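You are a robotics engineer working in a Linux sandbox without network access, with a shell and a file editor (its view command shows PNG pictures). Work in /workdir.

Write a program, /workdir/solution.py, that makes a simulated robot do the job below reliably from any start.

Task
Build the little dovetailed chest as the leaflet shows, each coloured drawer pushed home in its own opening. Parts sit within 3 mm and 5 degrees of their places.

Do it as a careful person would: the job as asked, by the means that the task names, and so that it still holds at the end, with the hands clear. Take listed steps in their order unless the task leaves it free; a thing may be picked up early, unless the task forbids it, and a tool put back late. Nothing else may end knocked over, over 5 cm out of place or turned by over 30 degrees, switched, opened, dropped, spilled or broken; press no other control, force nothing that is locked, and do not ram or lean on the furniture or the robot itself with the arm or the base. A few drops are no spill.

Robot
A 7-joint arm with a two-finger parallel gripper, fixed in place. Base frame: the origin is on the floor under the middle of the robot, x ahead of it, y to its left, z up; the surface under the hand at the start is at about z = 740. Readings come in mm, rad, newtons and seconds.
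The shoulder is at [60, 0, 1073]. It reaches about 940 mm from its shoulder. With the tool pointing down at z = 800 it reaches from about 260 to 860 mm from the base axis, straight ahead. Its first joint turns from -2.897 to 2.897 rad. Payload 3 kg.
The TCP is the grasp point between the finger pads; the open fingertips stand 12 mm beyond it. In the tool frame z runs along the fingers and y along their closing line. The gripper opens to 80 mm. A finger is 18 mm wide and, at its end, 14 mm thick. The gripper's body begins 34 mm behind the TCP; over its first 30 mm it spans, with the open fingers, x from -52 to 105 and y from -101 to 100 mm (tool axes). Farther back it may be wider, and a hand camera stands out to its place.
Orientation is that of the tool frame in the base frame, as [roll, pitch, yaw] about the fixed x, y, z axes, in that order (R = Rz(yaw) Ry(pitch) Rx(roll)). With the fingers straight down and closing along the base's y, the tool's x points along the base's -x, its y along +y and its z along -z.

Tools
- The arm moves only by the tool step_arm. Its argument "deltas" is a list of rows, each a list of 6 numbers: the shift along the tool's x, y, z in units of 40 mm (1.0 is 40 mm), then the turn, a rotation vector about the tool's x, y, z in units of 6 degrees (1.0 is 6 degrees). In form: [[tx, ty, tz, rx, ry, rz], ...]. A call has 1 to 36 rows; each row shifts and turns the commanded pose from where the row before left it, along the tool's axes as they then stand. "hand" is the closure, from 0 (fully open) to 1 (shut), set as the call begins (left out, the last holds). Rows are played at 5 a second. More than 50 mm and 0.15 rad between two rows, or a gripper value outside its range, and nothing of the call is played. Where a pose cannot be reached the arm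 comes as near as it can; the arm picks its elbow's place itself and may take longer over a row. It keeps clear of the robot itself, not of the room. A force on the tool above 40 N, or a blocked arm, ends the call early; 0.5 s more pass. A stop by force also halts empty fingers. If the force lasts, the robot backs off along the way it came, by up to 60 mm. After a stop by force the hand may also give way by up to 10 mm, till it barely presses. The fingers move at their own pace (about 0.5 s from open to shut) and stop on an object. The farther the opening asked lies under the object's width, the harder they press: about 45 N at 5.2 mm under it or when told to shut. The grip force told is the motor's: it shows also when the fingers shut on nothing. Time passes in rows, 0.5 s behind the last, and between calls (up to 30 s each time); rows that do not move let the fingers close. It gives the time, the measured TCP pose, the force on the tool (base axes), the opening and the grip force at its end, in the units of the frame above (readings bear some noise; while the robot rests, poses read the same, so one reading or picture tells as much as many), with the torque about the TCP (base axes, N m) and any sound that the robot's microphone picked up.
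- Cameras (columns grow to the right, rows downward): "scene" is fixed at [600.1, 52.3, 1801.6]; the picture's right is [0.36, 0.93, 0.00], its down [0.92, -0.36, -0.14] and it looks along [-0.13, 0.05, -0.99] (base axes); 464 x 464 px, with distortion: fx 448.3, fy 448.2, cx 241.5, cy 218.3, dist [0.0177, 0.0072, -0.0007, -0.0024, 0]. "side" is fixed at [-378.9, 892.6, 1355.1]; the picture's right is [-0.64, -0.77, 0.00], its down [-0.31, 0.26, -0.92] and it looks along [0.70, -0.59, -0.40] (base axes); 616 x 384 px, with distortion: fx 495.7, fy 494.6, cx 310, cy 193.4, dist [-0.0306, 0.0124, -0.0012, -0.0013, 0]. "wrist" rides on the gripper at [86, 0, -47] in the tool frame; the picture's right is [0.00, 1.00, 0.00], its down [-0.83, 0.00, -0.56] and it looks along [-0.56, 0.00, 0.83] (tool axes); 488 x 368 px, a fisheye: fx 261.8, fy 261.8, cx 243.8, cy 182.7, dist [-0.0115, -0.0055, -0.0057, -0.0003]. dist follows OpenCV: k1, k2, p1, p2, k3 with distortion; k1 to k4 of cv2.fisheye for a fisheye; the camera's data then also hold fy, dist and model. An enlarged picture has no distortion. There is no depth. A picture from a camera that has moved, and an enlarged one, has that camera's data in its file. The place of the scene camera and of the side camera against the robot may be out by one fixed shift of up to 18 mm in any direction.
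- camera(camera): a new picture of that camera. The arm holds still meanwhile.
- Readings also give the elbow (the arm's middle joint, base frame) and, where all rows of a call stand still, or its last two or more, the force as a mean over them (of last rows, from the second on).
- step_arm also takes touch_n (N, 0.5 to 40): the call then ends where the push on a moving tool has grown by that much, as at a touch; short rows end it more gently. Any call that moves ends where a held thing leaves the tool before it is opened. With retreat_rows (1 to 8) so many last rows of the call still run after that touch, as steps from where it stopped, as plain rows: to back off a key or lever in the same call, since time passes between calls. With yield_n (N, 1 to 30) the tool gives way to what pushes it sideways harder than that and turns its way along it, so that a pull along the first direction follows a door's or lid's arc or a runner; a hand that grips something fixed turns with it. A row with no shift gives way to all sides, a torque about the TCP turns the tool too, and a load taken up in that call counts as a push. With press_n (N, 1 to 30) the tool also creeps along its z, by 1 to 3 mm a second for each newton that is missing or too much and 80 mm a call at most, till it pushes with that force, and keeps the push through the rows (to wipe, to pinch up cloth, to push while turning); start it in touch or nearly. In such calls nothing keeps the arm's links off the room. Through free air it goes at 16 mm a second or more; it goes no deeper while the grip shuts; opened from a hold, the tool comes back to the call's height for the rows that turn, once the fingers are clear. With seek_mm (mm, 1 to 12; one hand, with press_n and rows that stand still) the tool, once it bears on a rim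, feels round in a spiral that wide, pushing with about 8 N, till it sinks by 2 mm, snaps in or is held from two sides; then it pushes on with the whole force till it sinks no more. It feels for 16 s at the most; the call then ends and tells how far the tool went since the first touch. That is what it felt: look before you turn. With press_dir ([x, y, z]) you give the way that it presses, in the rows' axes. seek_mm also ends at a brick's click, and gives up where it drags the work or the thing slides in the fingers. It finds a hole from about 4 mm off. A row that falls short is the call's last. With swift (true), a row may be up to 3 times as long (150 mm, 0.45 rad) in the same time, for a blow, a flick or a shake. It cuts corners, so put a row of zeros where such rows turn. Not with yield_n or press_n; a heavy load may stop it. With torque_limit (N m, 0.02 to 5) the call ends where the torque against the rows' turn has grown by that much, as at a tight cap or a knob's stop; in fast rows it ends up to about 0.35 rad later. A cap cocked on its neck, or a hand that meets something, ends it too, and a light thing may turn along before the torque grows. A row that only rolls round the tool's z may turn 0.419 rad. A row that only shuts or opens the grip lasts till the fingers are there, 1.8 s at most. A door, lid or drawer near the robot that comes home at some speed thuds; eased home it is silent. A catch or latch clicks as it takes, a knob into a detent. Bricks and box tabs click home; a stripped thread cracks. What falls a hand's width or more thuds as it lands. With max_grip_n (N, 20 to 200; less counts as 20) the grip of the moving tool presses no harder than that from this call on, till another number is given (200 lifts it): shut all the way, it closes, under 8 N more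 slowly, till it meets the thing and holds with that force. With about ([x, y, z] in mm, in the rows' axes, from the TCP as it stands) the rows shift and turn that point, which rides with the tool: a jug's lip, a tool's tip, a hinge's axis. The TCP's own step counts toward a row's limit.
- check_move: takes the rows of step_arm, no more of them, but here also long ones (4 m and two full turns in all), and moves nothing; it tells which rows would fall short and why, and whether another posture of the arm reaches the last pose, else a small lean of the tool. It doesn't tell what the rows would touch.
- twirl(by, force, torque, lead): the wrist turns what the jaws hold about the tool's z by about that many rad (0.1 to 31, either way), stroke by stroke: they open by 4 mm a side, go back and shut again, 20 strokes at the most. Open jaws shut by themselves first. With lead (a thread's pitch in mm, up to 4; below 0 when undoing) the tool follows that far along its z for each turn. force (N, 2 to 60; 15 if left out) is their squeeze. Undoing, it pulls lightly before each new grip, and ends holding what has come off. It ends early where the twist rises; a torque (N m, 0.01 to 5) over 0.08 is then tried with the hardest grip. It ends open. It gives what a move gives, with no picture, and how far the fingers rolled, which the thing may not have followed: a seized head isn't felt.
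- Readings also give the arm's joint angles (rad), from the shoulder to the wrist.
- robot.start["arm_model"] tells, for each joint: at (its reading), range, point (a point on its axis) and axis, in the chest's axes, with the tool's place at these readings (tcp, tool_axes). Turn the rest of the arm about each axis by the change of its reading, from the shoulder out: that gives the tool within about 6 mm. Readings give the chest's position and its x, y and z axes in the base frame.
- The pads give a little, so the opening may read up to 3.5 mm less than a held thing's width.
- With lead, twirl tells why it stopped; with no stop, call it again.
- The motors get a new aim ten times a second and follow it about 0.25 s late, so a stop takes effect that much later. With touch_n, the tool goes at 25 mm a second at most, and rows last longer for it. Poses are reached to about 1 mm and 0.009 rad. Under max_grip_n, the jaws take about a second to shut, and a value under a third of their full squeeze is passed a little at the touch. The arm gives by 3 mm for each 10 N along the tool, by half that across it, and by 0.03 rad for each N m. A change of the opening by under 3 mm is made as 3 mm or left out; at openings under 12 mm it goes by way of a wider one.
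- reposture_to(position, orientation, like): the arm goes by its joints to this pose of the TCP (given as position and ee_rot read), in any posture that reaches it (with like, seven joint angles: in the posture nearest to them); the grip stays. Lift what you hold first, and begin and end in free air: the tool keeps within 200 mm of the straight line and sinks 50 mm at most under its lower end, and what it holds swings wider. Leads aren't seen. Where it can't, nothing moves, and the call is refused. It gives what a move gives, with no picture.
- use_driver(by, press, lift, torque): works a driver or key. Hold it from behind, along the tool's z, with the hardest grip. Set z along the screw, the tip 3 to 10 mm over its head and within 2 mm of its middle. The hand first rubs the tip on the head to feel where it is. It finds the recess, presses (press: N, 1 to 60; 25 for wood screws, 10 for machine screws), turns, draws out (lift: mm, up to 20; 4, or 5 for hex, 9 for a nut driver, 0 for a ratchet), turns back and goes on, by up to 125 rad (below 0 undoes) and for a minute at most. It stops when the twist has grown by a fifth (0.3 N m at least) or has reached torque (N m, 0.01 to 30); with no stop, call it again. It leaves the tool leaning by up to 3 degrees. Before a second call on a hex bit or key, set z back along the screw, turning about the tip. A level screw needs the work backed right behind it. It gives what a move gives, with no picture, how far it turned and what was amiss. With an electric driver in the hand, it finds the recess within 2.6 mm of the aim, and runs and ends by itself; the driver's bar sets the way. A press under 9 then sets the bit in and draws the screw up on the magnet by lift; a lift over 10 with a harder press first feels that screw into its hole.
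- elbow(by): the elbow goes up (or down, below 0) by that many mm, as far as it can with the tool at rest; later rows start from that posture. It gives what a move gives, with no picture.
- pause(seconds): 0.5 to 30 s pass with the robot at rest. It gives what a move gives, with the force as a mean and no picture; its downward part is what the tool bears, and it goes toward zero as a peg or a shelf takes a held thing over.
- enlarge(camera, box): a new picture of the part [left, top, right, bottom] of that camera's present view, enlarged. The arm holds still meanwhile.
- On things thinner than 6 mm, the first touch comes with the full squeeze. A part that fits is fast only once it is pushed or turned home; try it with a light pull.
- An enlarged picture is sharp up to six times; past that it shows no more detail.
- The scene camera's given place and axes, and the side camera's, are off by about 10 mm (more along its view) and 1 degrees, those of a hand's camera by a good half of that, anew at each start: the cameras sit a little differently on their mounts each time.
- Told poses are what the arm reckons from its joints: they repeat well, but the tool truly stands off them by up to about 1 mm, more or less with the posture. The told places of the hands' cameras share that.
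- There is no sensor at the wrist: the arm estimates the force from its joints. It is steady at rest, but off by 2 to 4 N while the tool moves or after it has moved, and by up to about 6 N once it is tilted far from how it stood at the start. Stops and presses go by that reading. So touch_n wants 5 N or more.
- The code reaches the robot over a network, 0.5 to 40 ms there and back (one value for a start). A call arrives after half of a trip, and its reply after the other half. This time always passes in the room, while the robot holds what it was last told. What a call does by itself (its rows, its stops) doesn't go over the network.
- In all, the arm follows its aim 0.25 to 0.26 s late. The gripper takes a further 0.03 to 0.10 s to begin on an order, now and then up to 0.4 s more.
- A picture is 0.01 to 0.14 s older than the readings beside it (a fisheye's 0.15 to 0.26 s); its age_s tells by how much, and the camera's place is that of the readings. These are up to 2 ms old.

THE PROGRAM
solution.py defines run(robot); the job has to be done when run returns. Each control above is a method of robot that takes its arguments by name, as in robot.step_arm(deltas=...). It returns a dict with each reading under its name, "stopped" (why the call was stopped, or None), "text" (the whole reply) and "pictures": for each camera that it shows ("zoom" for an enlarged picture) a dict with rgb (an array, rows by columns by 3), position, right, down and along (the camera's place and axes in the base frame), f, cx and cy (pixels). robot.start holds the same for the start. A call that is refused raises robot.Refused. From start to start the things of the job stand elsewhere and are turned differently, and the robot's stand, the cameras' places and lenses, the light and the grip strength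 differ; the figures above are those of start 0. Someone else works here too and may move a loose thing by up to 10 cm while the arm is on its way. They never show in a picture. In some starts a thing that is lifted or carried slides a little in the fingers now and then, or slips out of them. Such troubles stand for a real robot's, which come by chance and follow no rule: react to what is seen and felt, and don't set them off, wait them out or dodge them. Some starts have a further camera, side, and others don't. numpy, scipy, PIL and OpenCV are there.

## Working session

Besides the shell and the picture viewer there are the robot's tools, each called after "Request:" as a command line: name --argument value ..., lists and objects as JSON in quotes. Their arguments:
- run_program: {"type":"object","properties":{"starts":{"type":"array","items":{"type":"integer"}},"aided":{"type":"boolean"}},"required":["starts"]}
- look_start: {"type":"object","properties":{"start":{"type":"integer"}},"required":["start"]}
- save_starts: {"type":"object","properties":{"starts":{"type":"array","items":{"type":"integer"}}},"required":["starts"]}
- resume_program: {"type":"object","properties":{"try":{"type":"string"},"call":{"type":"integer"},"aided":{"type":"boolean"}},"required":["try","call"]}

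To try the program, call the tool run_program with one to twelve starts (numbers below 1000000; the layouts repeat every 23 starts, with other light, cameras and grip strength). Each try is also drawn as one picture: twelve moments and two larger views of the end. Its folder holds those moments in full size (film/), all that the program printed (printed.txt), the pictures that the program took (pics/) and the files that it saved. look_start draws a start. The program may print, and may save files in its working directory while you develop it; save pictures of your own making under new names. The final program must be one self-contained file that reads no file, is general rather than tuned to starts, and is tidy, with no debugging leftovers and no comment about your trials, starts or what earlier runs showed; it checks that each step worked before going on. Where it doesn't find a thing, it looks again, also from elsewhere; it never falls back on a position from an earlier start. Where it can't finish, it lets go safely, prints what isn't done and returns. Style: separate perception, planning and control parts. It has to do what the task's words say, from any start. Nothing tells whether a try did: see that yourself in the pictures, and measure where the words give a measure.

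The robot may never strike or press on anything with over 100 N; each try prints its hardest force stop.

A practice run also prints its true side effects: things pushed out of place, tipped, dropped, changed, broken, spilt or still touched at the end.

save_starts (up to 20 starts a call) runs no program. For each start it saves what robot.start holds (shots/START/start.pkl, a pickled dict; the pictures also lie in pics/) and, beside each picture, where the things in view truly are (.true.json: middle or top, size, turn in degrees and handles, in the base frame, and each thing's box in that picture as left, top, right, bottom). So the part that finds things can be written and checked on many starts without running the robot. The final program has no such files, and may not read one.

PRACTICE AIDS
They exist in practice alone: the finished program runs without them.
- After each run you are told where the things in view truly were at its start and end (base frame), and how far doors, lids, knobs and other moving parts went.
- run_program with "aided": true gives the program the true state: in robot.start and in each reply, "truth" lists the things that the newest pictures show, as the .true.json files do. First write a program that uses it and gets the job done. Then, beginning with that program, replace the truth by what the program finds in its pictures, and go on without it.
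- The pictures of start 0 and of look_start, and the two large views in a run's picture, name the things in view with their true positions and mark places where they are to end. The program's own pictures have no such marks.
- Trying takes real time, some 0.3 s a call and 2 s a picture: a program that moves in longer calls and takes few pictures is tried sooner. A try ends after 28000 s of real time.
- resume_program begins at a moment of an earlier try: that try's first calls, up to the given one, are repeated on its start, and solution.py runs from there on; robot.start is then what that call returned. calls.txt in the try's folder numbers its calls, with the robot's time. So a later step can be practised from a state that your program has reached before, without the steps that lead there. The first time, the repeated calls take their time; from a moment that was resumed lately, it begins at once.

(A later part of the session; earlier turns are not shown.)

```bash
cd /workdir && cat src/p_job*.py
```

```text
# ======================================================================================
# Control: handling the parts, and the job itself
# ======================================================================================

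# How far before its joint a part is lined up, and how far in it is first tried, downwards and inwards.
NEAR, PROBE, PUSH_PROBE = 2.5, 3.0, 7.0
# Where, across its way, a part is tried in turn at the mouth of its joint.
HOPS = ((0, 0), (0, 0), (0.7, 0), (-0.7, 0), (0, 0.7), (0, -0.7), (0, 0))
# The parts after which the whole chest is looked over, since the next ones need it to be square.
REVIEWED_AFTER = ("divider", "shelf", "top")
# The parts for which the shelf has to come out again if they need to be put right.
UNDER_SHELF = {"right side", "left side", "divider"}
# What makes a step start afresh; that includes geometry that breaks down on a misread picture.
SETBACKS = (Trouble, LookupError, ValueError, RuntimeError, cv2.error)
# How often a step is begun before the job is given up.
PATIENCE = 12


class Handler:
    """Picks parts up and sets them down."""

    def __init__(self, mover, eye, scout, world):
        self.mover, self.eye, self.scout, self.world = mover, eye, scout, world
        self.arm, self.planner = mover.arm, mover.planner
        self.grasp = self.stance = None

    def held_grasp(self):
        """The grasp as it is now, with any slide in the fingers."""
        return replace(self.grasp, tool=inv(self.world.load.pose))

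    def grip(self, body, grasp, view):
        """Close the fingers on the body from the place of the view; gives its pose in them."""
        arm, tool = self.arm, view.told(body.pose @ grasp.tool)
        arm.reach([backed(tool, 24)], step=24)
        if grasp.tight:
            arm.line_up(backed(tool, 14), np.array([[0, -40, 12.0], [0, 40, 12.0]]), tool[:3, :3].T * [[1], [5], [1]])
        arm.reach([tool], step=6, touch_n=10)
        arm.clasp()
        log("grip", body.name, arm.gap, arm.force)  #dev
        self.grasp, self.stance = grasp, on_bench(body.shape, body.pose)
        if not max(grasp.width - 5.5, 1.5) < arm.gap < grasp.width + 1.5:
            self.let_go()
            raise Trouble(f"the fingers missed the {body.name}")
        # Closing lines the part up with the pads, but does not move it along them.
        return untwist(twist(inv(arm.pose) @ tool) * [1, 0, 1, 0, 1, 0]) @ inv(grasp.tool)

    def let_go(self, body=None):
        """Open the fingers and leave; along the body, where they open too little to be sure not to brush it."""
        arm = self.arm
        arm.fingers(self.grasp.opening)
        if self.grasp.tight and body is not None:
            up = upright_axis(body.pose)
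            arm.nudge(max(0.0, ((extent(body) - arm.pose[:3, 3]) @ up).max() + 20) * up, step=6)
        arm.glide([backed(arm.pose)], step=15, rest=2)

    def pick(self, body, grasp, views):
        world = self.world
        self.planner.shunned.add(grasp)
        self.arm.fingers(grasp.opening)
        self.mover.travel(backed(body.pose @ grasp.tool))
        view, others, before = self.eye.look(extent(body)), world.others(body), body.pose
        fit_edges([*views, view], [body], others)
        if support(body, [view], others) < PLAINLY_SEEN:
            best_fit(body, guesses_near(body, [view], self.eye, others, 3), [*views, view], others, world)
        share = support(body, [view], others)
        log("hover", body.name, share, gap_between(before, body.pose))  #dev
        show("hover " + body.name, [view], [body])  #dev
        if share < CHANCE:
            world.set_loose(body, before)
            raise Trouble(f"the {body.name} does not look as it did")
        if grasp.low:
            world.set_loose(body, settled(body.shape, body.pose))
        world.set_held(body, self.grip(body, grasp, view))
        self.planner.shunned.clear()
        self.arm.reach([lifted(self.arm.pose, 30)], step=10)

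    def set_down(self, pose):
        """Stand the held part on the bench at this pose."""
        arm, body = self.arm, self.world.load
        self.mover.travel(lifted(pose @ inv(body.pose), STANDOFF))
        view = self.eye.look(moved(arm.pose @ body.pose, body.shape.corners))
        follow_load([view], self.eye, self.world, may_slide=True)
        log("set down", six(body.parent.local))  #dev
        show("setdown", [view], [body])  #dev
        tool = pose @ inv(body.pose)
        arm.reach([lifted(tool, STANDOFF)], step=10)
        if arm.glide([lifted(tool, 5)], step=10, touch_n=12):
            arm.relearn_aim()
            arm.glide([lifted(tool, -1.5)], step=2, rest=1, touch_n=12)
        log("landed", arm.force, six(inv(tool) @ arm.pose))  #dev
        if arm.pose[2, 3] > tool[2, 3] + 6:
            self.world.add_snag(pose)
            raise Trouble(f"the {body.name} met something before it was down")
        # If the arm still pressed, it would spring as the fingers open and might upset the part.
        arm.glide([arm.pose], rest=1)
        self.world.set_loose(body, arm.pose @ body.pose)
        self.let_go(body)

    def shove(self, body):
        """Push a part that cannot be gripped where it lies, so that it has to be looked for anew."""
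        arm, stroke = self.arm, self.planner.shove_for(body)
        log("shove", body.name, stroke and [six(pose) for pose in stroke])  #dev
        if stroke:
            start, end = stroke
            arm.fingers(0)
            self.mover.travel(lifted(start, 40))
            arm.reach([start], step=6, touch_n=10)
            arm.glide([end], step=6, touch_n=12)
            arm.glide([lifted(blend(arm.pose, start, 0.1), height) for height in (0, 60)], step=15)
            arm.fingers(80)
        self.world.forget(body, arm.pose if stroke else body.pose)

    def find(self, body):
        views = self.scout.locate(body)
        if not views:
            raise Trouble(f"the {body.name} is not where it was")
        return views

    def fetch(self, body):
        """Pick the part up so that it can be fitted, first turning it over or freeing it if need be.

        Gives False, with empty fingers, if the part proves to be in its joint already.
        """
        world, planner = self.world, self.planner
        for _ in range(7):
            views = self.find(body)
            local = in_joint(body.name, inv(world["base"].pose) @ body.pose, -2)
            if local is not None:
                world.set_seated(body)
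                body.local = local
                return False
            world.set_loose(body, settled(body.shape, body.pose) if tilt_of(body.pose) > 45 else body.pose)
            if grasp := planner.grasp_for(body, self.arm.joints):
                log("grasp", body.name, grasp.cost, grasp.tool[:3, 3], tilt_of(grasp.tool))  #dev
                self.pick(body, grasp, views)
                return True
            if staging := planner.staging_for(body):
                part, (grasp, pose) = body, staging
            elif clearing := planner.clearing_for(body):
                part, grasp, pose = clearing
                views = self.find(part)
            else:
                break
            log("stage", part.name, grasp.width, grasp.tool[:3, 3], tilt_of(part.pose @ grasp.tool), six(pose))  #dev
            self.pick(part, grasp, views)
            self.set_down(pose)
        planner.shunned.clear()
        self.shove(body)
        raise Trouble(f"the {body.name} cannot be gripped")

    def put_away(self):
        """Draw the held part out of its joint, if it is there, and set it down on the bench."""
        arm, body, base = self.arm, self.world.load, self.world["base"].pose
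        joint, seat = JOINTS[body.shape], PARTS[body.name][1]
        local = in_joint(body.name, inv(base) @ arm.pose @ body.pose, STANDOFF, 15.0)
        if local is not None:
            distance = joint.depth + STANDOFF - joint.distance_out(local, seat)
            arm.nudge(-distance * base[:3, :3] @ joint.way, step=4.0)
        arm.glide([lifted(arm.pose, 20)], step=10, rest=2)
        grasp = self.held_grasp()
        for stance in [self.stance] if grasp.weak else [stance for stance, _, _ in stages_of(body.name)]:
            if has_room(stance, grasp, (), 6.0):
                if parking := self.planner.parking_for(body, [grasp], stance, [base[:3, 3]]):
                    return self.set_down(parking[1])
        self.release_here()

    def release_here(self):
        """The last resort: lower what is held till it bears on something, and let go of it."""
        arm, body = self.arm, self.world.load
        arm.glide([lifted(arm.pose, TABLE + 12 - arm.pose[2, 3])], step=5, touch_n=8)
        if body:
            self.world.forget(body, arm.pose @ body.pose)
        self.let_go()

    def empty_hand(self):
        """After a trouble: end with the fingers open and clear of everything."""
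        arm, world = self.arm, self.world
        with suppress(Trouble):
            arm.glide([], rest=2)
        if world.load and not arm.has_dropped:
            self.put_away()
            return
        if world.load:
            world.forget(world.load, arm.pose @ world.load.pose)
        if arm.held_width and not arm.has_dropped:
            self.let_go()
        else:
            arm.held_width = 0.0
            arm.glide([backed(arm.pose, 30)], step=15)
        self.mover.rise(200)
        arm.fingers(80)


class Fitter:
    """Puts parts into the chest, and moves the chest to where there is room for that."""

    def __init__(self, handler):
        self.handler, self.arm, self.mover, self.planner = handler, handler.arm, handler.mover, handler.planner
        self.eye, self.scout, self.world = handler.eye, handler.scout, handler.world

    # ---------------------------------------------------------------- watching

    def watch_chest(self, close_up=None, pushes=(), may_slide=False):
        """Look at the chest and the held part from where the hand is, and correct their poses."""
        world, load = self.world, self.world.load
        points = [extent(part) for part in world.chest]
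        points += [moved(self.arm.pose @ load.pose, load.shape.corners)] if load else []
        views = [self.eye.look(np.vstack(points), 8)]
        if close_up is not None:
            views.append(self.eye.look(close_up, 12))
            views[1].tool = views[0].tool
        if load:
            follow_load(views, self.eye, world, may_slide)
        held = support(load, views, world.others()) if load else 0  #dev
        share = follow_chest(views, self.eye, world, pushes)
        log("watch", share, held, six(world["base"].pose)[[0, 1, 2, 5]], six(load.parent.local) if load else "")  #dev
        show("watch", views, world.chest + ([load] if load else []))  #dev
        if share < 0.42:
            raise Trouble("the chest does not look as it should")
        for part in world.chest[1:]:
            if part.name not in DRAWERS:
                part.prior = blend(PARTS[part.name][1], part.local, 0.6)
        return views

    def aim(self, pushes=(), may_slide=False):
        """Look at the held part and at the mouth of its joint."""
        body, base = self.world.load, self.world["base"]
        joint, seat = JOINTS[body.shape], PARTS[body.name][1]
        mouth = moved(base.pose @ joint.out(joint.depth), seat[:3, 3] + joint.tips)
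        corners = moved(self.arm.pose @ body.pose, body.shape.corners)
        return self.watch_chest(np.vstack([mouth, corners]), pushes, may_slide)[0]

    def pushed_poses(self, body, distance):
        """Where the chest may be after a push on this part's place by up to this distance."""
        if JOINTS[body.shape].way == DOWN:
            return []
        x = PARTS[body.name][1][0, 3]
        return [self.world["base"].pose @ about((x, -46, 0), shift(0, part * distance) @ rz(part * turn))
                for part in (0.5, 1.0) for turn in {0.0, distance * x / 70}]

    def tool_for(self, view, out, aside=(0, 0, 0)):
        """The tool pose that holds the part `out` mm from home, and so far aside."""
        body = self.world.load
        place = frame(aside) @ JOINTS[body.shape].out(out) @ seat_of(body.name, self.world)
        return view.told(self.world["base"].pose @ place @ inv(body.pose))

    def still_out(self, view):
        """How far each of the held part's leading tips is from home."""
        body = self.world.load
        return JOINTS[body.shape].tips_out(inv(self.world["base"].pose) @ view.pose_of(body), PARTS[body.name][1])

    # ---------------------------------------------------------------- inserting

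    def approach(self):
        """Carry the held part to just before its joint."""
        world, body = self.world, self.world.load
        joint, seat = JOINTS[body.shape], PARTS[body.name][1]
        self.mover.travel(world["base"].pose @ joint.out(joint.depth + STANDOFF) @ seat @ inv(body.pose))
        view = self.aim(may_slide=True)
        self.check_grasp()
        self.arm.reach([self.tool_for(view, joint.depth + STANDOFF)], step=10)
        self.arm.reach([self.tool_for(view, joint.depth + 2 * NEAR)], step=10, touch_n=12)

    def check_grasp(self):
        """Make sure that a part that has slid in the fingers can still be fitted as it is held."""
        world, handler = self.world, self.handler
        grasp = handler.held_grasp()
        if max(gap_between(grasp.tool, handler.grasp.tool)) > 3:
            log("slid", six(inv(handler.grasp.tool) @ grasp.tool))  #dev
            if not self.planner.can_insert(world.load.name, grasp, world["base"].pose, world.others(*world.chest)):
                self.planner.shunned.add(handler.grasp)
                raise Trouble(f"the {world.load.name} has slid in the fingers")
            handler.grasp = grasp

    def enter(self):
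        """Bring the held part's leading edge into its joint."""
        arm, body = self.arm, self.world.load
        joint, seat = JOINTS[body.shape], PARTS[body.name][1]
        probe = PROBE if joint.way == DOWN else PUSH_PROBE
        for hop in HOPS:
            view = self.aim(may_slide=True)
            self.check_grasp()
            axes = self.world["base"].pose[:3, :3]
            way, tips = axes @ joint.way, moved(body.pose @ inv(seat), seat[:3, 3] + joint.tips)
            goal = self.tool_for(view, joint.depth + NEAR, (*hop, 0) if joint.way == DOWN else (hop[0], 0, hop[1]))
            arm.line_up(goal, tips, (axes / np.where(joint.way, 1.0, 0.3)).T)
            start, aim = arm.pose, arm.aim
            arm.nudge((NEAR + probe) * way, step=1.5, rest=2)
            short = NEAR + probe - (arm.pose - start)[:3, 3] @ way
            log("probe", hop, short, ((moved(arm.pose, tips) - moved(goal, tips)) @ axes).ravel(), arm.force @ axes)  #dev
            if short > 1.4:
                self.world.grip_is_sure = False
                # Feeling round would turn the long back panel in the fingers.
                if joint.way == DOWN and body.shape is not BACK:
                    arm.glide([], rest=3, press_n=8, seek_mm=2.5, press_dir=(way @ arm.pose[:3, :3]).tolist())
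            view = self.aim(self.pushed_poses(body, probe))
            log("entered", joint.depth - self.still_out(view))  #dev
            if self.still_out(view).max() < joint.depth - probe / 2:
                return view
            arm.glide([frame(-NEAR * way) @ aim], step=4.0)
            if joint.way == INWARD:
                # The try may have pushed the chest, and from close by the part hides most of it.
                self.mover.travel(lifted(frame(-STANDOFF * way) @ aim, 150))
                self.watch_chest(pushes=[self.world["base"].pose])
                self.approach()
        raise Trouble(f"the {body.name} does not go in")

    def slide_home(self, view):
        """Move the entered part on as far as the hand can take it, and let go of it."""
        arm, world, body = self.arm, self.world, self.world.load
        joint, pressed = JOINTS[body.shape], False
        short = release_gap(body.name, self.handler.grasp) or 0.0
        for _ in range(8):
            left = self.still_out(view).mean() - short
            log("slide", left, arm.force)  #dev
            if left < (2.5 if pressed else 0.3):
                world.set_seated(body)
                body.local = joint.out(short) @ body.local
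                self.handler.let_go()
                return
            pressed = left < 40
            stroke = left + 1.2 if pressed else 35
            # The joint guides the part, so the view may only correct its way a little.
            straight = frame(stroke * world["base"].pose[:3, :3] @ joint.way) @ arm.pose
            goal = self.tool_for(view, short + left - stroke)
            excess = max(np.divide(gap_between(straight, goal), (1.2, 0.8)))
            arrived = arm.glide([blend(straight, goal, 1 / max(excess, 1))], step=4.0, rest=2, touch_n=12)
            world.grip_is_sure &= arrived
            before = world["base"].pose
            view = self.aim(self.pushed_poses(body, stroke), may_slide=not arrived)
            if gap_between(before, world["base"].pose)[0] > 15:
                raise Trouble(f"the {body.name} pushes the chest along")
            if gap_between(self.tool_for(view, 0), arm.pose)[1] > 2 * ASKEW:
                raise Trouble(f"the {body.name} has turned in the fingers")
        raise Trouble(f"the {body.name} does not go home")

    def inspect(self, body, pushes=()):
        """Look how far in a part of the chest sits; gives the view."""
        along = abs(np.array(JOINTS[body.shape].way))
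        body.expect(body.local, np.add(SEATED, np.r_[2.0 * along, 1.0 * (1 - along)]))
        views = self.watch_chest(extent(body), pushes)
        body.expect(body.local, SEATED)
        if not self.scout.sees_in_chest(body, views):
            raise Trouble(f"the {body.name} is not in its place")
        log("inspect", body.name, six(inv(PARTS[body.name][1]) @ body.local))  #dev
        return views[0]

    def settle(self, body):
        """Make sure that a part that is in its joint is all the way home."""
        view = self.inspect(body)
        for _ in range(4):
            if is_home(body):
                return
            if body.shape is SIDE and tilt_of(body.local @ inv(PARTS[body.name][1])) > ASKEW:
                self.stand_up(body, view)
            elif body.shape is not DRAWER and self.take_hold(body):
                view = self.aim()
                straight = self.tool_for(view, self.still_out(view).max() + 0.5)
                self.arm.glide([straight], step=3.0, rest=2, touch_n=12)
                self.slide_home(self.aim(may_slide=True))
            elif JOINTS[body.shape].way == INWARD:
                self.push_in(body)
            self.scout.face_chest()
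            view = self.inspect(body, [self.world["base"].pose, *self.pushed_poses(body, 2.0)])
        raise Trouble(f"the {body.name} is not home")

    def take_hold(self, body):
        """Grip a part that is in its joint; False if there is no way to."""
        grasp = self.planner.grasp_for(body, self.arm.joints)
        if grasp:
            self.arm.fingers(grasp.opening)
            self.mover.travel(backed(body.pose @ grasp.tool))
            self.world.set_held(body, self.handler.grip(body, grasp, self.watch_chest()[0]))
        return grasp is not None

    def stand_up(self, side, view):
        """Set a leaning side upright, by shutting the wide open fingers on its proper place."""
        self.world.set_seated(side)
        if grasp := self.planner.grasp_for(side, self.arm.joints):
            self.arm.fingers(62)
            self.mover.travel(backed(side.pose @ grasp.tool))
            self.handler.grip(side, grasp, view)
            self.handler.let_go()

    def push_in(self, body):
        """Push a drawer, or the shelf, in with the shut fingers."""
        world, arm = self.world, self.arm
        base, seat = world["base"].pose, PARTS[body.name][1]
        tool = self.planner.push_for(body.name, base, world.others(*world.chest))
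        if tool is None:
            raise Trouble(f"the {body.name} cannot be reached")
        arm.fingers(0)
        self.mover.travel(base @ shift(0, body.local[1, 3] - seat[1, 3] - 10, 0) @ tool)
        arm.glide([base @ shift(0, 1.8, 0) @ tool], step=4.0, rest=1, touch_n=15)
        log("pushed", arm.force, six(inv(base @ tool) @ arm.pose))  #dev
        reached = inv(base) @ arm.pose
        body.local = shift(0, min(0.0, (reached - tool)[1, 3]), 0) @ seat
        arm.glide([base @ shift(0, -25, 0) @ reached, base @ shift(0, -45, 30) @ reached], step=20)
        arm.fingers(80)

    # ---------------------------------------------------------------- moving the chest

    def handle_for(self, way):
        """A part of the chest, and the grasp of it that takes the chest along most of the way."""
        world, planner, obstacles = self.world, self.planner, self.world.others(*self.world.chest)
        handle = world["top"] if world["top"] in world.chest else world.chest[1]
        best, count = None, 0
        for grasp in grasps_of(handle.shape):
            if count < len(way) and grasp.cost <= 2 and planner.can_pick(handle, grasp, world.others(handle)):
                tools = [pose @ handle.local @ grasp.tool for pose in way]
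                reached = planner.run_length(tools, grasp.opening, obstacles)
                best, count = (grasp, reached) if reached > count else (best, count)
        if count < min(2, len(way)):
            raise Trouble("the chest cannot be moved")
        return handle, best, count

    def move_chest(self, way):
        """Slide the chest along the bench by a part that sits in it."""
        world, arm, base = self.world, self.arm, self.world["base"]
        while way:
            handle, grasp, count = self.handle_for(way)
            log("move chest", len(way), count)  #dev
            arm.fingers(grasp.opening)
            self.mover.travel(backed(handle.pose @ grasp.tool))
            self.handler.grip(handle, grasp, self.watch_chest()[0])
            hold = inv(base.pose) @ arm.pose
            try:
                arm.glide([lifted(pose @ hold, 0.8) for pose in way[:count]], step=20, rest=2)
            finally:
                world.set_loose(base, on_bench(BASE, arm.pose @ inv(hold)))
            self.handler.let_go()
            self.watch_chest(pushes=[base.pose])
            way = way[count - 1:] if count < len(way) else []


class Builder:
    """Fits the parts in the leaflet's order, and starts a step afresh when it goes wrong."""

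    def __init__(self, robot):
        self.arm, self.world = Arm(robot), World()
        self.planner = Planner(Kinematics(robot.start, self.world), self.world)
        self.eye = Eye(robot, self.arm)
        self.mover = Mover(self.arm, self.planner)
        self.scout = Scout(robot, self.mover, self.eye, self.world)
        self.handler = Handler(self.mover, self.eye, self.scout, self.world)
        self.fitter = Fitter(self.handler)
        self.done, self.sited = set(), False

    def still_to_do(self):
        return [name for name in PARTS if name not in self.done]

    def next_parts(self):
        """The parts still to do; of the two sides, the one that is easier to fit comes first."""
        world, todo = self.world, self.still_to_do()
        if len(world.chest) == 1:
            grasps = [self.planner.grasp_for(world[name], self.arm.joints) for name in todo[:2]]
            if grasps[0] is None or (grasps[1] is not None and grasps[1].cost < grasps[0].cost):
                todo[:2] = todo[1::-1]
        return sorted(todo, key=lambda name: world[name] not in world.chest)

    def make_room(self, todo):
        """Once the chest has a side to hold it by, move it to where the parts can be fitted."""
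        if len(self.world.chest) > 1 and not (self.sited and self.planner.can_fit_here(todo[0])):
            way = self.planner.way_to_site(todo)
            log("site", way and six(way[-1]))  #dev
            self.fitter.move_chest(way)
            self.sited = way is not None

    def fit_next(self):
        world, fitter = self.world, self.fitter
        self.scout.find_missing()
        if world["shelf"] in world.chest and not UNDER_SHELF <= self.done and fitter.take_hold(world["shelf"]):
            self.handler.put_away()
            self.review()
            return
        todo = self.next_parts()
        body = world[todo[0]]
        if body not in world.chest:
            self.make_room(todo)
            if self.handler.fetch(body):
                fitter.approach()
                fitter.slide_home(fitter.enter())
            else:
                self.scout.face_chest()
        else:
            self.scout.face_chest()
        fitter.settle(body)
        self.done.add(body.name)
        if body.name in REVIEWED_AFTER or not self.still_to_do():
            self.review()

    def review(self):
        """Look the chest over; what has left it or come out of it is to be done again."""
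        self.scout.check_chest()
        self.done &= {"base", *(part.name for part in self.world.chest[1:] if is_home(part))}

    def step(self, is_shaken):
        """Do the next step of the leaflet; the first, as the base lies ready, is only to find everything."""
        if not self.done:
            self.scout.survey()
            self.done.add("base")
            return
        checkpoint(self)  #dev
        if is_shaken:
            self.handler.empty_hand()
            self.review()
        self.fit_next()

    def build(self):
        attempts, setback = Counter(), None
        while todo := self.still_to_do():
            attempts[todo[0]] += 1
            if attempts[todo[0]] > PATIENCE:
                raise setback or Trouble(f"the {todo[0]} does not stay in its place")
            try:
                self.step(is_shaken=setback is not None)
                setback = None
            except SETBACKS as error:
                log("TROUBLE", trouble_text())  #dev
                setback = Trouble(str(error))

    def finish(self):
        """End with empty, open fingers, high over the bench."""
        with suppress(*SETBACKS):
            self.handler.empty_hand()
        with suppress(Trouble):
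            if self.arm.held_width:
                self.handler.release_here()
        with suppress(Trouble):
            self.mover.rise(250)


def run(robot):
    builder = Builder(robot)
    try:
        builder.build()
        print("The chest is built and its drawers are home.")
    except SETBACKS as trouble:
        print(f"Gave up: {trouble}. Not done: {', '.join(builder.still_to_do()) or 'the last check'}.")
    finally:
        builder.finish()
```

```bash
cd /workdir && cat src/m_scout*.py
```

```text
class Mover:
    """Takes the hand, and what it holds, through the air."""

    def __init__(self, arm, planner):
        self.arm, self.planner = arm, planner

    def way_to(self, goal, skip=0):
        """A free way to the goal (a higher one for each that is skipped), or None."""
        arm, planner = self.arm, self.planner
        ways = Router(planner.arm, planner.world, arm.gap, arm.pose, arm.joints, goal).ways()
        return ([None] + list(itertools.islice(ways, skip + 1)))[-1]

    def travel(self, goal, way=None):
        arm = self.arm
        for attempt in range(3):
            way = way or self.way_to(goal, attempt)
            if way:
                if not arm.glide(way, rest=2):
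                    reason = arm.stopped
                    arm.glide([lifted(arm.pose, 60)], step=10, touch_n=20)
                    raise Trouble(reason)
                if arm.is_at(goal, 6.0):
                    arm.relearn_aim()
                    return
            log("fell short", way is None, gap_between(arm.pose, goal), arm.joints)  #dev
            way = None
            self.untangle()
        raise Trouble("the arm finds no way")

    def rise(self, height):
        """Go straight up till the tool is at least this high over the bench."""
        self.arm.glide([lifted(self.arm.pose, max(0.0, TABLE + height - self.arm.pose[2, 3]))], rest=2)

    def untangle(self):
        """Bring the arm back to its usual posture, high over the bench."""
        kinematics = self.planner.arm
        self.rise(300)
        home = kinematics.at_ease(self.arm.pose, TABLE + 400)
        home[:3, :3], home[2, 3] = tool_down(kinematics.bearing(home[:3, 3]) + 45)[:3, :3], TABLE + 400
        with suppress(Trouble):
            self.arm.repose(home, kinematics.posture(home))

    def swing_to(self, bearing):
        """Turn the whole arm about its shoulder; False if it falls short."""
        arm, kinematics = self.arm, self.planner.arm
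        turns = np.linspace(0, bearing - kinematics.bearing(arm.pose[:3, 3]), 10)
        way = [about(kinematics.shoulder, rz(turn)) @ arm.pose for turn in turns]
        return arm.glide(way) and arm.is_at(way[-1], 6.0)

    def get_ready(self):
        """Bring the arm from however it stands to its usual posture, well in front of the post."""
        arm, kinematics = self.arm, self.planner.arm
        self.rise(360)
        bearing = kinematics.bearing(arm.pose[:3, 3])
        side = np.sign(bearing)
        if abs(bearing) > EASY_SWING and not self.swing_to(side * EASY_SWING):
            # The forearm is hooked behind the post: go back round it, and pass it with the arm folded.
            arm.glide([kinematics.at_ease(arm.pose, TABLE + 450)])
            self.swing_to(side * 185)
            for swing in (160, 60):
                joints = np.r_[np.radians(side * swing), FOLDED]
                arm.repose(kinematics.chain(joints)[0], joints)
        self.untangle()


# ======================================================================================
# Control: looking round
# ======================================================================================

# Things of one group are alike enough to be taken for each other.
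SEARCH_ORDER = (("top",), DRAWERS, ("right side",), ("left side",), ("shelf",), ("divider",), ("back",),
                ("carcase board",), ("drawer board",))
# Bearing from the bench's middle, and distance from the shoulder.
STATIONS = ((-38, 500), (-19, 680), (0, 500), (19, 680), (38, 500))
MORE_STATIONS = ((-60, 520), (-40, 680), (-20, 420), (0, 700), (20, 420), (40, 680), (60, 520))
# Yaw from the arm's own direction, distance and lean.
CALIBRATION_VIEWS = ((-90, 210, 0), (-20, 300, -28), (50, 220, 22), (115, 200, -25), (180, 260, 5))
NEAR_BY, ALL_OVER = 170, 640


def extent(body):
    return moved(body.pose, body.shape.corners)


def hidden_share(points, eye, bodies):
    """The share of the points that the bodies hide from `eye`."""
    hidden = np.zeros(len(points), bool)
    for body in bodies:
        hidden |= body.shape.hides(moved(inv(body.pose), points), moved(inv(body.pose), eye), 2.0)
    return hidden.mean()


class Scout:
    """Moves the camera about to find things and keeps the world up to date."""

    def __init__(self, robot, mover, eye, world):
        self.mover, self.eye, self.world = mover, eye, world
        self.arm, self.planner = mover.arm, mover.planner
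        self.shoulder = self.planner.arm.shoulder
        scene = robot.start["pictures"]["scene"]
        origin, along = np.array(scene["position"]), np.array(scene["along"])
        self.middle = self.planner.arm.bearing(origin + along * (TABLE - origin[2]) / along[2])
        self.centre = moved(shift(*self.shoulder[:2], 0) @ rz(self.middle), (560, 0, TABLE))

    # ---------------------------------------------------------------- taking views

    def overview(self, stations):
        """Wide views from high up."""
        start = self.planner.arm.bearing(self.arm.pose[:3, 3]) - self.middle
        views = []
        for bearing, reach in sorted(stations, reverse=bool(start > 0)):
            tool = (shift(*self.shoulder[:2], 0) @ rz(self.middle + bearing)
                    @ shift(reach, 0, TABLE + 405) @ tool_down(0, -15))
            if self.planner.reaches([tool]) and hand_room(tool, 80, self.world.others()) > 25:
                with suppress(Trouble):
                    self.mover.travel(tool)
                    views.append(self.eye.window(np.array([0.0, -0.2]), 0.68))
        return views

    def look_at(self, points, yaws, distance=190, margin=14, lean=0, past=()):
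        """Take a view of the points along one of the yaws, and past these bodies.

        Gives a list of the view, empty if none can be had.
        """
        arm, target, mount = self.arm, (points.min(0) + points.max(0)) / 2, self.eye.mount.local
        for tool in self.planner.viewpoints(target, yaws, distance, mount, arm.gap, lean):
            if hidden_share(points, (tool @ mount)[:3, 3], past) < 0.6 and (way := self.mover.way_to(tool)):
                self.mover.travel(tool, way)
                return [self.eye.look(points, margin)]
        return []

    def easy_first(self, place, yaws):
        """The yaws in the order of how little the wrist has to turn for them."""
        radial, present = self.planner.arm.bearing(place), -np.degrees(self.arm.joints[6])
        return sorted(yaws, key=lambda yaw: abs(wrapped(yaw - radial - 45) + 45 - present))

    def searches(self, places):
        """Views for a search round these places, and then all over; with their middle and reach."""
        for place in places:
            place, views = np.r_[place[:2], TABLE + 25], []
            radial = self.planner.arm.bearing(place) + self.planner.random.uniform(-20, 20)
            for yaw in self.easy_first(place, radial + np.array([-60, 60, 180])):
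                views += self.look_at(place[None], yaw + np.array([0, 25, -25]), 310, 160, -12)
            if views:
                yield views, place, NEAR_BY
        for stations in (STATIONS, MORE_STATIONS):
            yield self.overview(stations), self.centre, ALL_OVER

    def clues(self, views):
        """The views' clues, without what the known things account for."""
        return self.eye.clues(views, [b for b in self.world.bodies.values() if not b.is_board])

    # ---------------------------------------------------------------- the first look round

    def find_upright(self, group, views):
        """Search the views for a group of things, taking the clearest one first."""
        world, found = self.world, []
        for name in group:
            body = Body(name, PARTS[name][0] if name in PARTS else FIXTURES[name], np.eye(4))
            floor = TABLE + 0.7 * BOARD_THICKNESS * (name in PARTS and name != "base")
            poses, scores = sweep(body, self.clues(views), self.centre, ALL_OVER, [np.eye(4)], [floor])
            log("find", name, scores[:3], poses[:1, :3, 3] if len(poses) else "")  #dev
            found += [(score, body, pose) for pose, score in zip(poses, scores)]
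        placed = []
        for _, body, pose in sorted(found, key=lambda entry: -entry[0]):
            if body not in placed and all(gap_between(pose, other.pose)[0] > 40 for other in placed):
                world.set_loose(body, pose)
                world.bodies[body.name] = body
                placed.append(body)

    def survey(self):
        """Find the base, how the camera sits on the hand, and then everything else."""
        world = self.world
        self.mover.get_ready()
        for stations in (STATIONS, MORE_STATIONS, STATIONS):
            world.bodies.clear()
            views = self.overview(stations)
            self.eye.tint = bench_tint(views)
            self.find_upright(["leaflet"], views)
            self.find_upright(["base"], views)
            if "base" in world.bodies and self.calibrate_on_base(views):
                break
        else:
            raise Trouble("the base was not made out")
        for group in SEARCH_ORDER:
            self.find_upright(group, views)
        fit_edges(views, world.loose, (), (4, 3, 2, 2))
        show("survey", views, world.others())  #dev
        for body in sorted(world.loose, key=lambda body: self.planner.arm.bearing(body.pose[:3, 3])):
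            world.set_loose(body, body.pose)
            self.locate(body)
        self.find_missing()
        for body in world.loose:
            world.add_rack(body)

    def calibrate_on_base(self, far_views):
        base, mount = self.world["base"], self.eye.mount
        mount.local, radial = mount.prior, self.planner.arm.bearing(base.pose[:3, 3])
        near = []
        for yaw, distance, lean in CALIBRATION_VIEWS:
            near += self.look_at(extent(base), radial + yaw + np.array([0, 20, -20]), distance, 25, lean)
        return calibrate(self.eye, self.world, near, far_views)

    # ---------------------------------------------------------------- loose parts

    def locate(self, body):
        """Look closely at a loose part and correct its pose; gives the views.

        If the part is not there, it is forgotten and there are no views.
        """
        world, before, others, views, shares = self.world, body.pose, self.world.others(body), [], [0.0]
        broad = heading(body.pose[:, 0 if body.shape in (SIDE, DIVIDER, SHELF) else 1])
        yaws = [broad + way + slant for way in (0, 180) for slant in (25, -25, 50, -50)]
        for enough in (1.0 if body.shape is SIDE or tilt_of(body.pose) > 10 else PLAINLY_SEEN, SEEN, SEEN):
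            taken = self.look_at(extent(body), self.easy_first(before[:3, 3], yaws), past=others)
            if not taken:
                break
            views += taken
            last = heading(-self.arm.pose[:, 0])
            yaws = [yaw for yaw in yaws if abs(wrapped(yaw - last)) > 10]
            yaws = [yaw for yaw in yaws if abs(wrapped(yaw - last)) > 105] or yaws
            best_fit(body, guesses_near(body, views, self.eye, others, 5), views, others, world)
            tell_apart(body, views, others, world)
            shares = [support(body, [view], others) for view in views]
            log("locate", body.name, shares, six(body.pose))  #dev
            show("locate " + body.name, views[-1:], [body])  #dev
            is_sure = shares[-1] > enough and (len(views) > 1 or gap_between(before, body.pose)[1] < 45)
            if is_sure or max(shares) < CHANCE:
                break
        if (max(shares) < SEEN or shares[-1] < CHANCE or not world.has_place_for(body, body.pose)
                or (body.shape is DRAWER and paint_of(body, self.eye.clues(views)) not in (body.name, None))):
            world.forget(body, before)
            self.planner.shunned.clear()
            return []
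        world.set_loose(body, handiest_twin(body))
        return views

    def candidates(self, body, views, centre, reach):
        """Poses at which the views may show a missing part, the likeliest first."""
        world, clues, floor = self.world, self.clues(views), TABLE + 0.6 * BOARD_THICKNESS
        found = [sweep(body, clues, centre, reach, attitudes(body.shape, False), [floor])]
        if reach <= NEAR_BY:
            found.append(sweep(body, clues, centre, reach, attitudes(body.shape, False), [floor + 22]))
            found.append(sweep(body, clues, centre, reach, attitudes(body.shape, True), [floor + 3]))
            joint, seat = JOINTS[body.shape], PARTS[body.name][1]
            seats = np.array([world["base"].pose @ joint.out(out) @ seat for out in np.arange(0, joint.depth, 2)])
            found.append(climb(body, seats, self.eye.clues(views), 2.0, ANY_WAY))
        log("candidates", body.name, [list(scores[:2]) for _, scores in found])  #dev
        found = [entry for result in found for entry in zip(*result) if world.has_place_for(body, entry[0])]
        return distinct(*map(np.array, zip(*found)), body.shape, 3, 25)[0] if found else []

    def seek(self, name):
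        """Look for a missing part: first near where it was, then all over the bench."""
        world, body = self.world, Body(name, PARTS[name][0], np.eye(4))
        places = world.last_seen[name]
        for views, centre, reach in self.searches(places):
            for other in world.loose if reach <= NEAR_BY else ():
                if is_gone(other, views, world.others(other)):
                    world.forget(other, other.pose)
            for pose in self.candidates(body, views, centre, reach):
                world.set_loose(body, pose)
                world.bodies[name] = body
                show("seek", views, [body])  #dev
                if self.locate(body):
                    return
                world.last_seen[name] = places
        raise Trouble(f"the {name} was not found")

    def find_missing(self):
        """See to it that the place of every part is known."""
        world = self.world
        for _ in range(2):
            for name in PARTS:
                if name not in world.bodies:
                    self.seek(name)
        if len(world.bodies.keys() & PARTS.keys()) < len(PARTS):
            raise Trouble("not all the parts were found")
        # The sides are alike; which is the right one follows from the way up that it stands.
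        sides = sorted((body for body in world.loose if body.shape is SIDE), key=lambda side: -side.pose[2, 2])
        for side, name in zip(sides, ("right side", "left side")) if len(sides) == 2 else ():
            side.name, world.bodies[name] = name, side

    # ---------------------------------------------------------------- the chest

    def face_chest(self, turn=0):
        """A view of the chest from the front, or turned so far from it."""
        world = self.world
        yaws = heading(world["base"].pose[:, 1]) + turn + np.array([0, 20, -20, 40, -40, 70, -70, 110, -110])
        points = moved(world["base"].pose, [(x, y, z) for x in (-72, 72) for y in (-70, 30) for z in (0, 105)])
        views = self.look_at(np.vstack([points, *(extent(part) for part in world.chest)]), yaws, 215, 8, 10)
        if not views:
            raise Trouble("there is no place to look at the chest from")
        return views[0]

    def find_chest(self):
        """Correct the chest's pose, searching for it if it has gone; gives views of it."""
        world, base = self.world, self.world["base"]
        searches = self.searches([base.pose[:3, 3]])
        for _ in range(4):
            views = [self.face_chest(turn) for turn in (-25, 25)]
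            share = follow_chest(views, self.eye, world, [base.pose @ turn for turn in BASE.lookalikes])
            log("check chest", share, six(base.pose))  #dev
            show("chest", views, world.chest)  #dev
            if share > SEEN or support(base, views, world.chest) > SEEN:
                return views
            views, centre, reach = next(searches, (None,) * 3)
            if views:
                poses, _ = sweep(carcase_of(world), self.eye.clues(views, world.loose), centre, reach,
                                 [np.eye(4)], [TABLE])
                if len(poses):
                    world.set_loose(base, on_bench(BASE, poses[0]))
        raise Trouble("the chest was not found")

    def sees_in_chest(self, part, views):
        """Whether the part is still in the chest; its pose is corrected if it has shifted there."""
        follow_part(part, views, self.eye, self.world, [JOINTS[part.shape].out(out) for out in (2, 4, 7)])
        return not is_gone(part, views, self.world.chest + self.world.loose)

    def check_chest(self):
        """Look the chest over, and forget the parts that have left it."""
        world, views = self.world, self.find_chest()
        # A part that has fallen onto the chest hides others, so it has to be found first.
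        self.find_missing()
        for part in world.chest[1:]:
            if not self.sees_in_chest(part, views):
                world.forget(part, part.pose)
```

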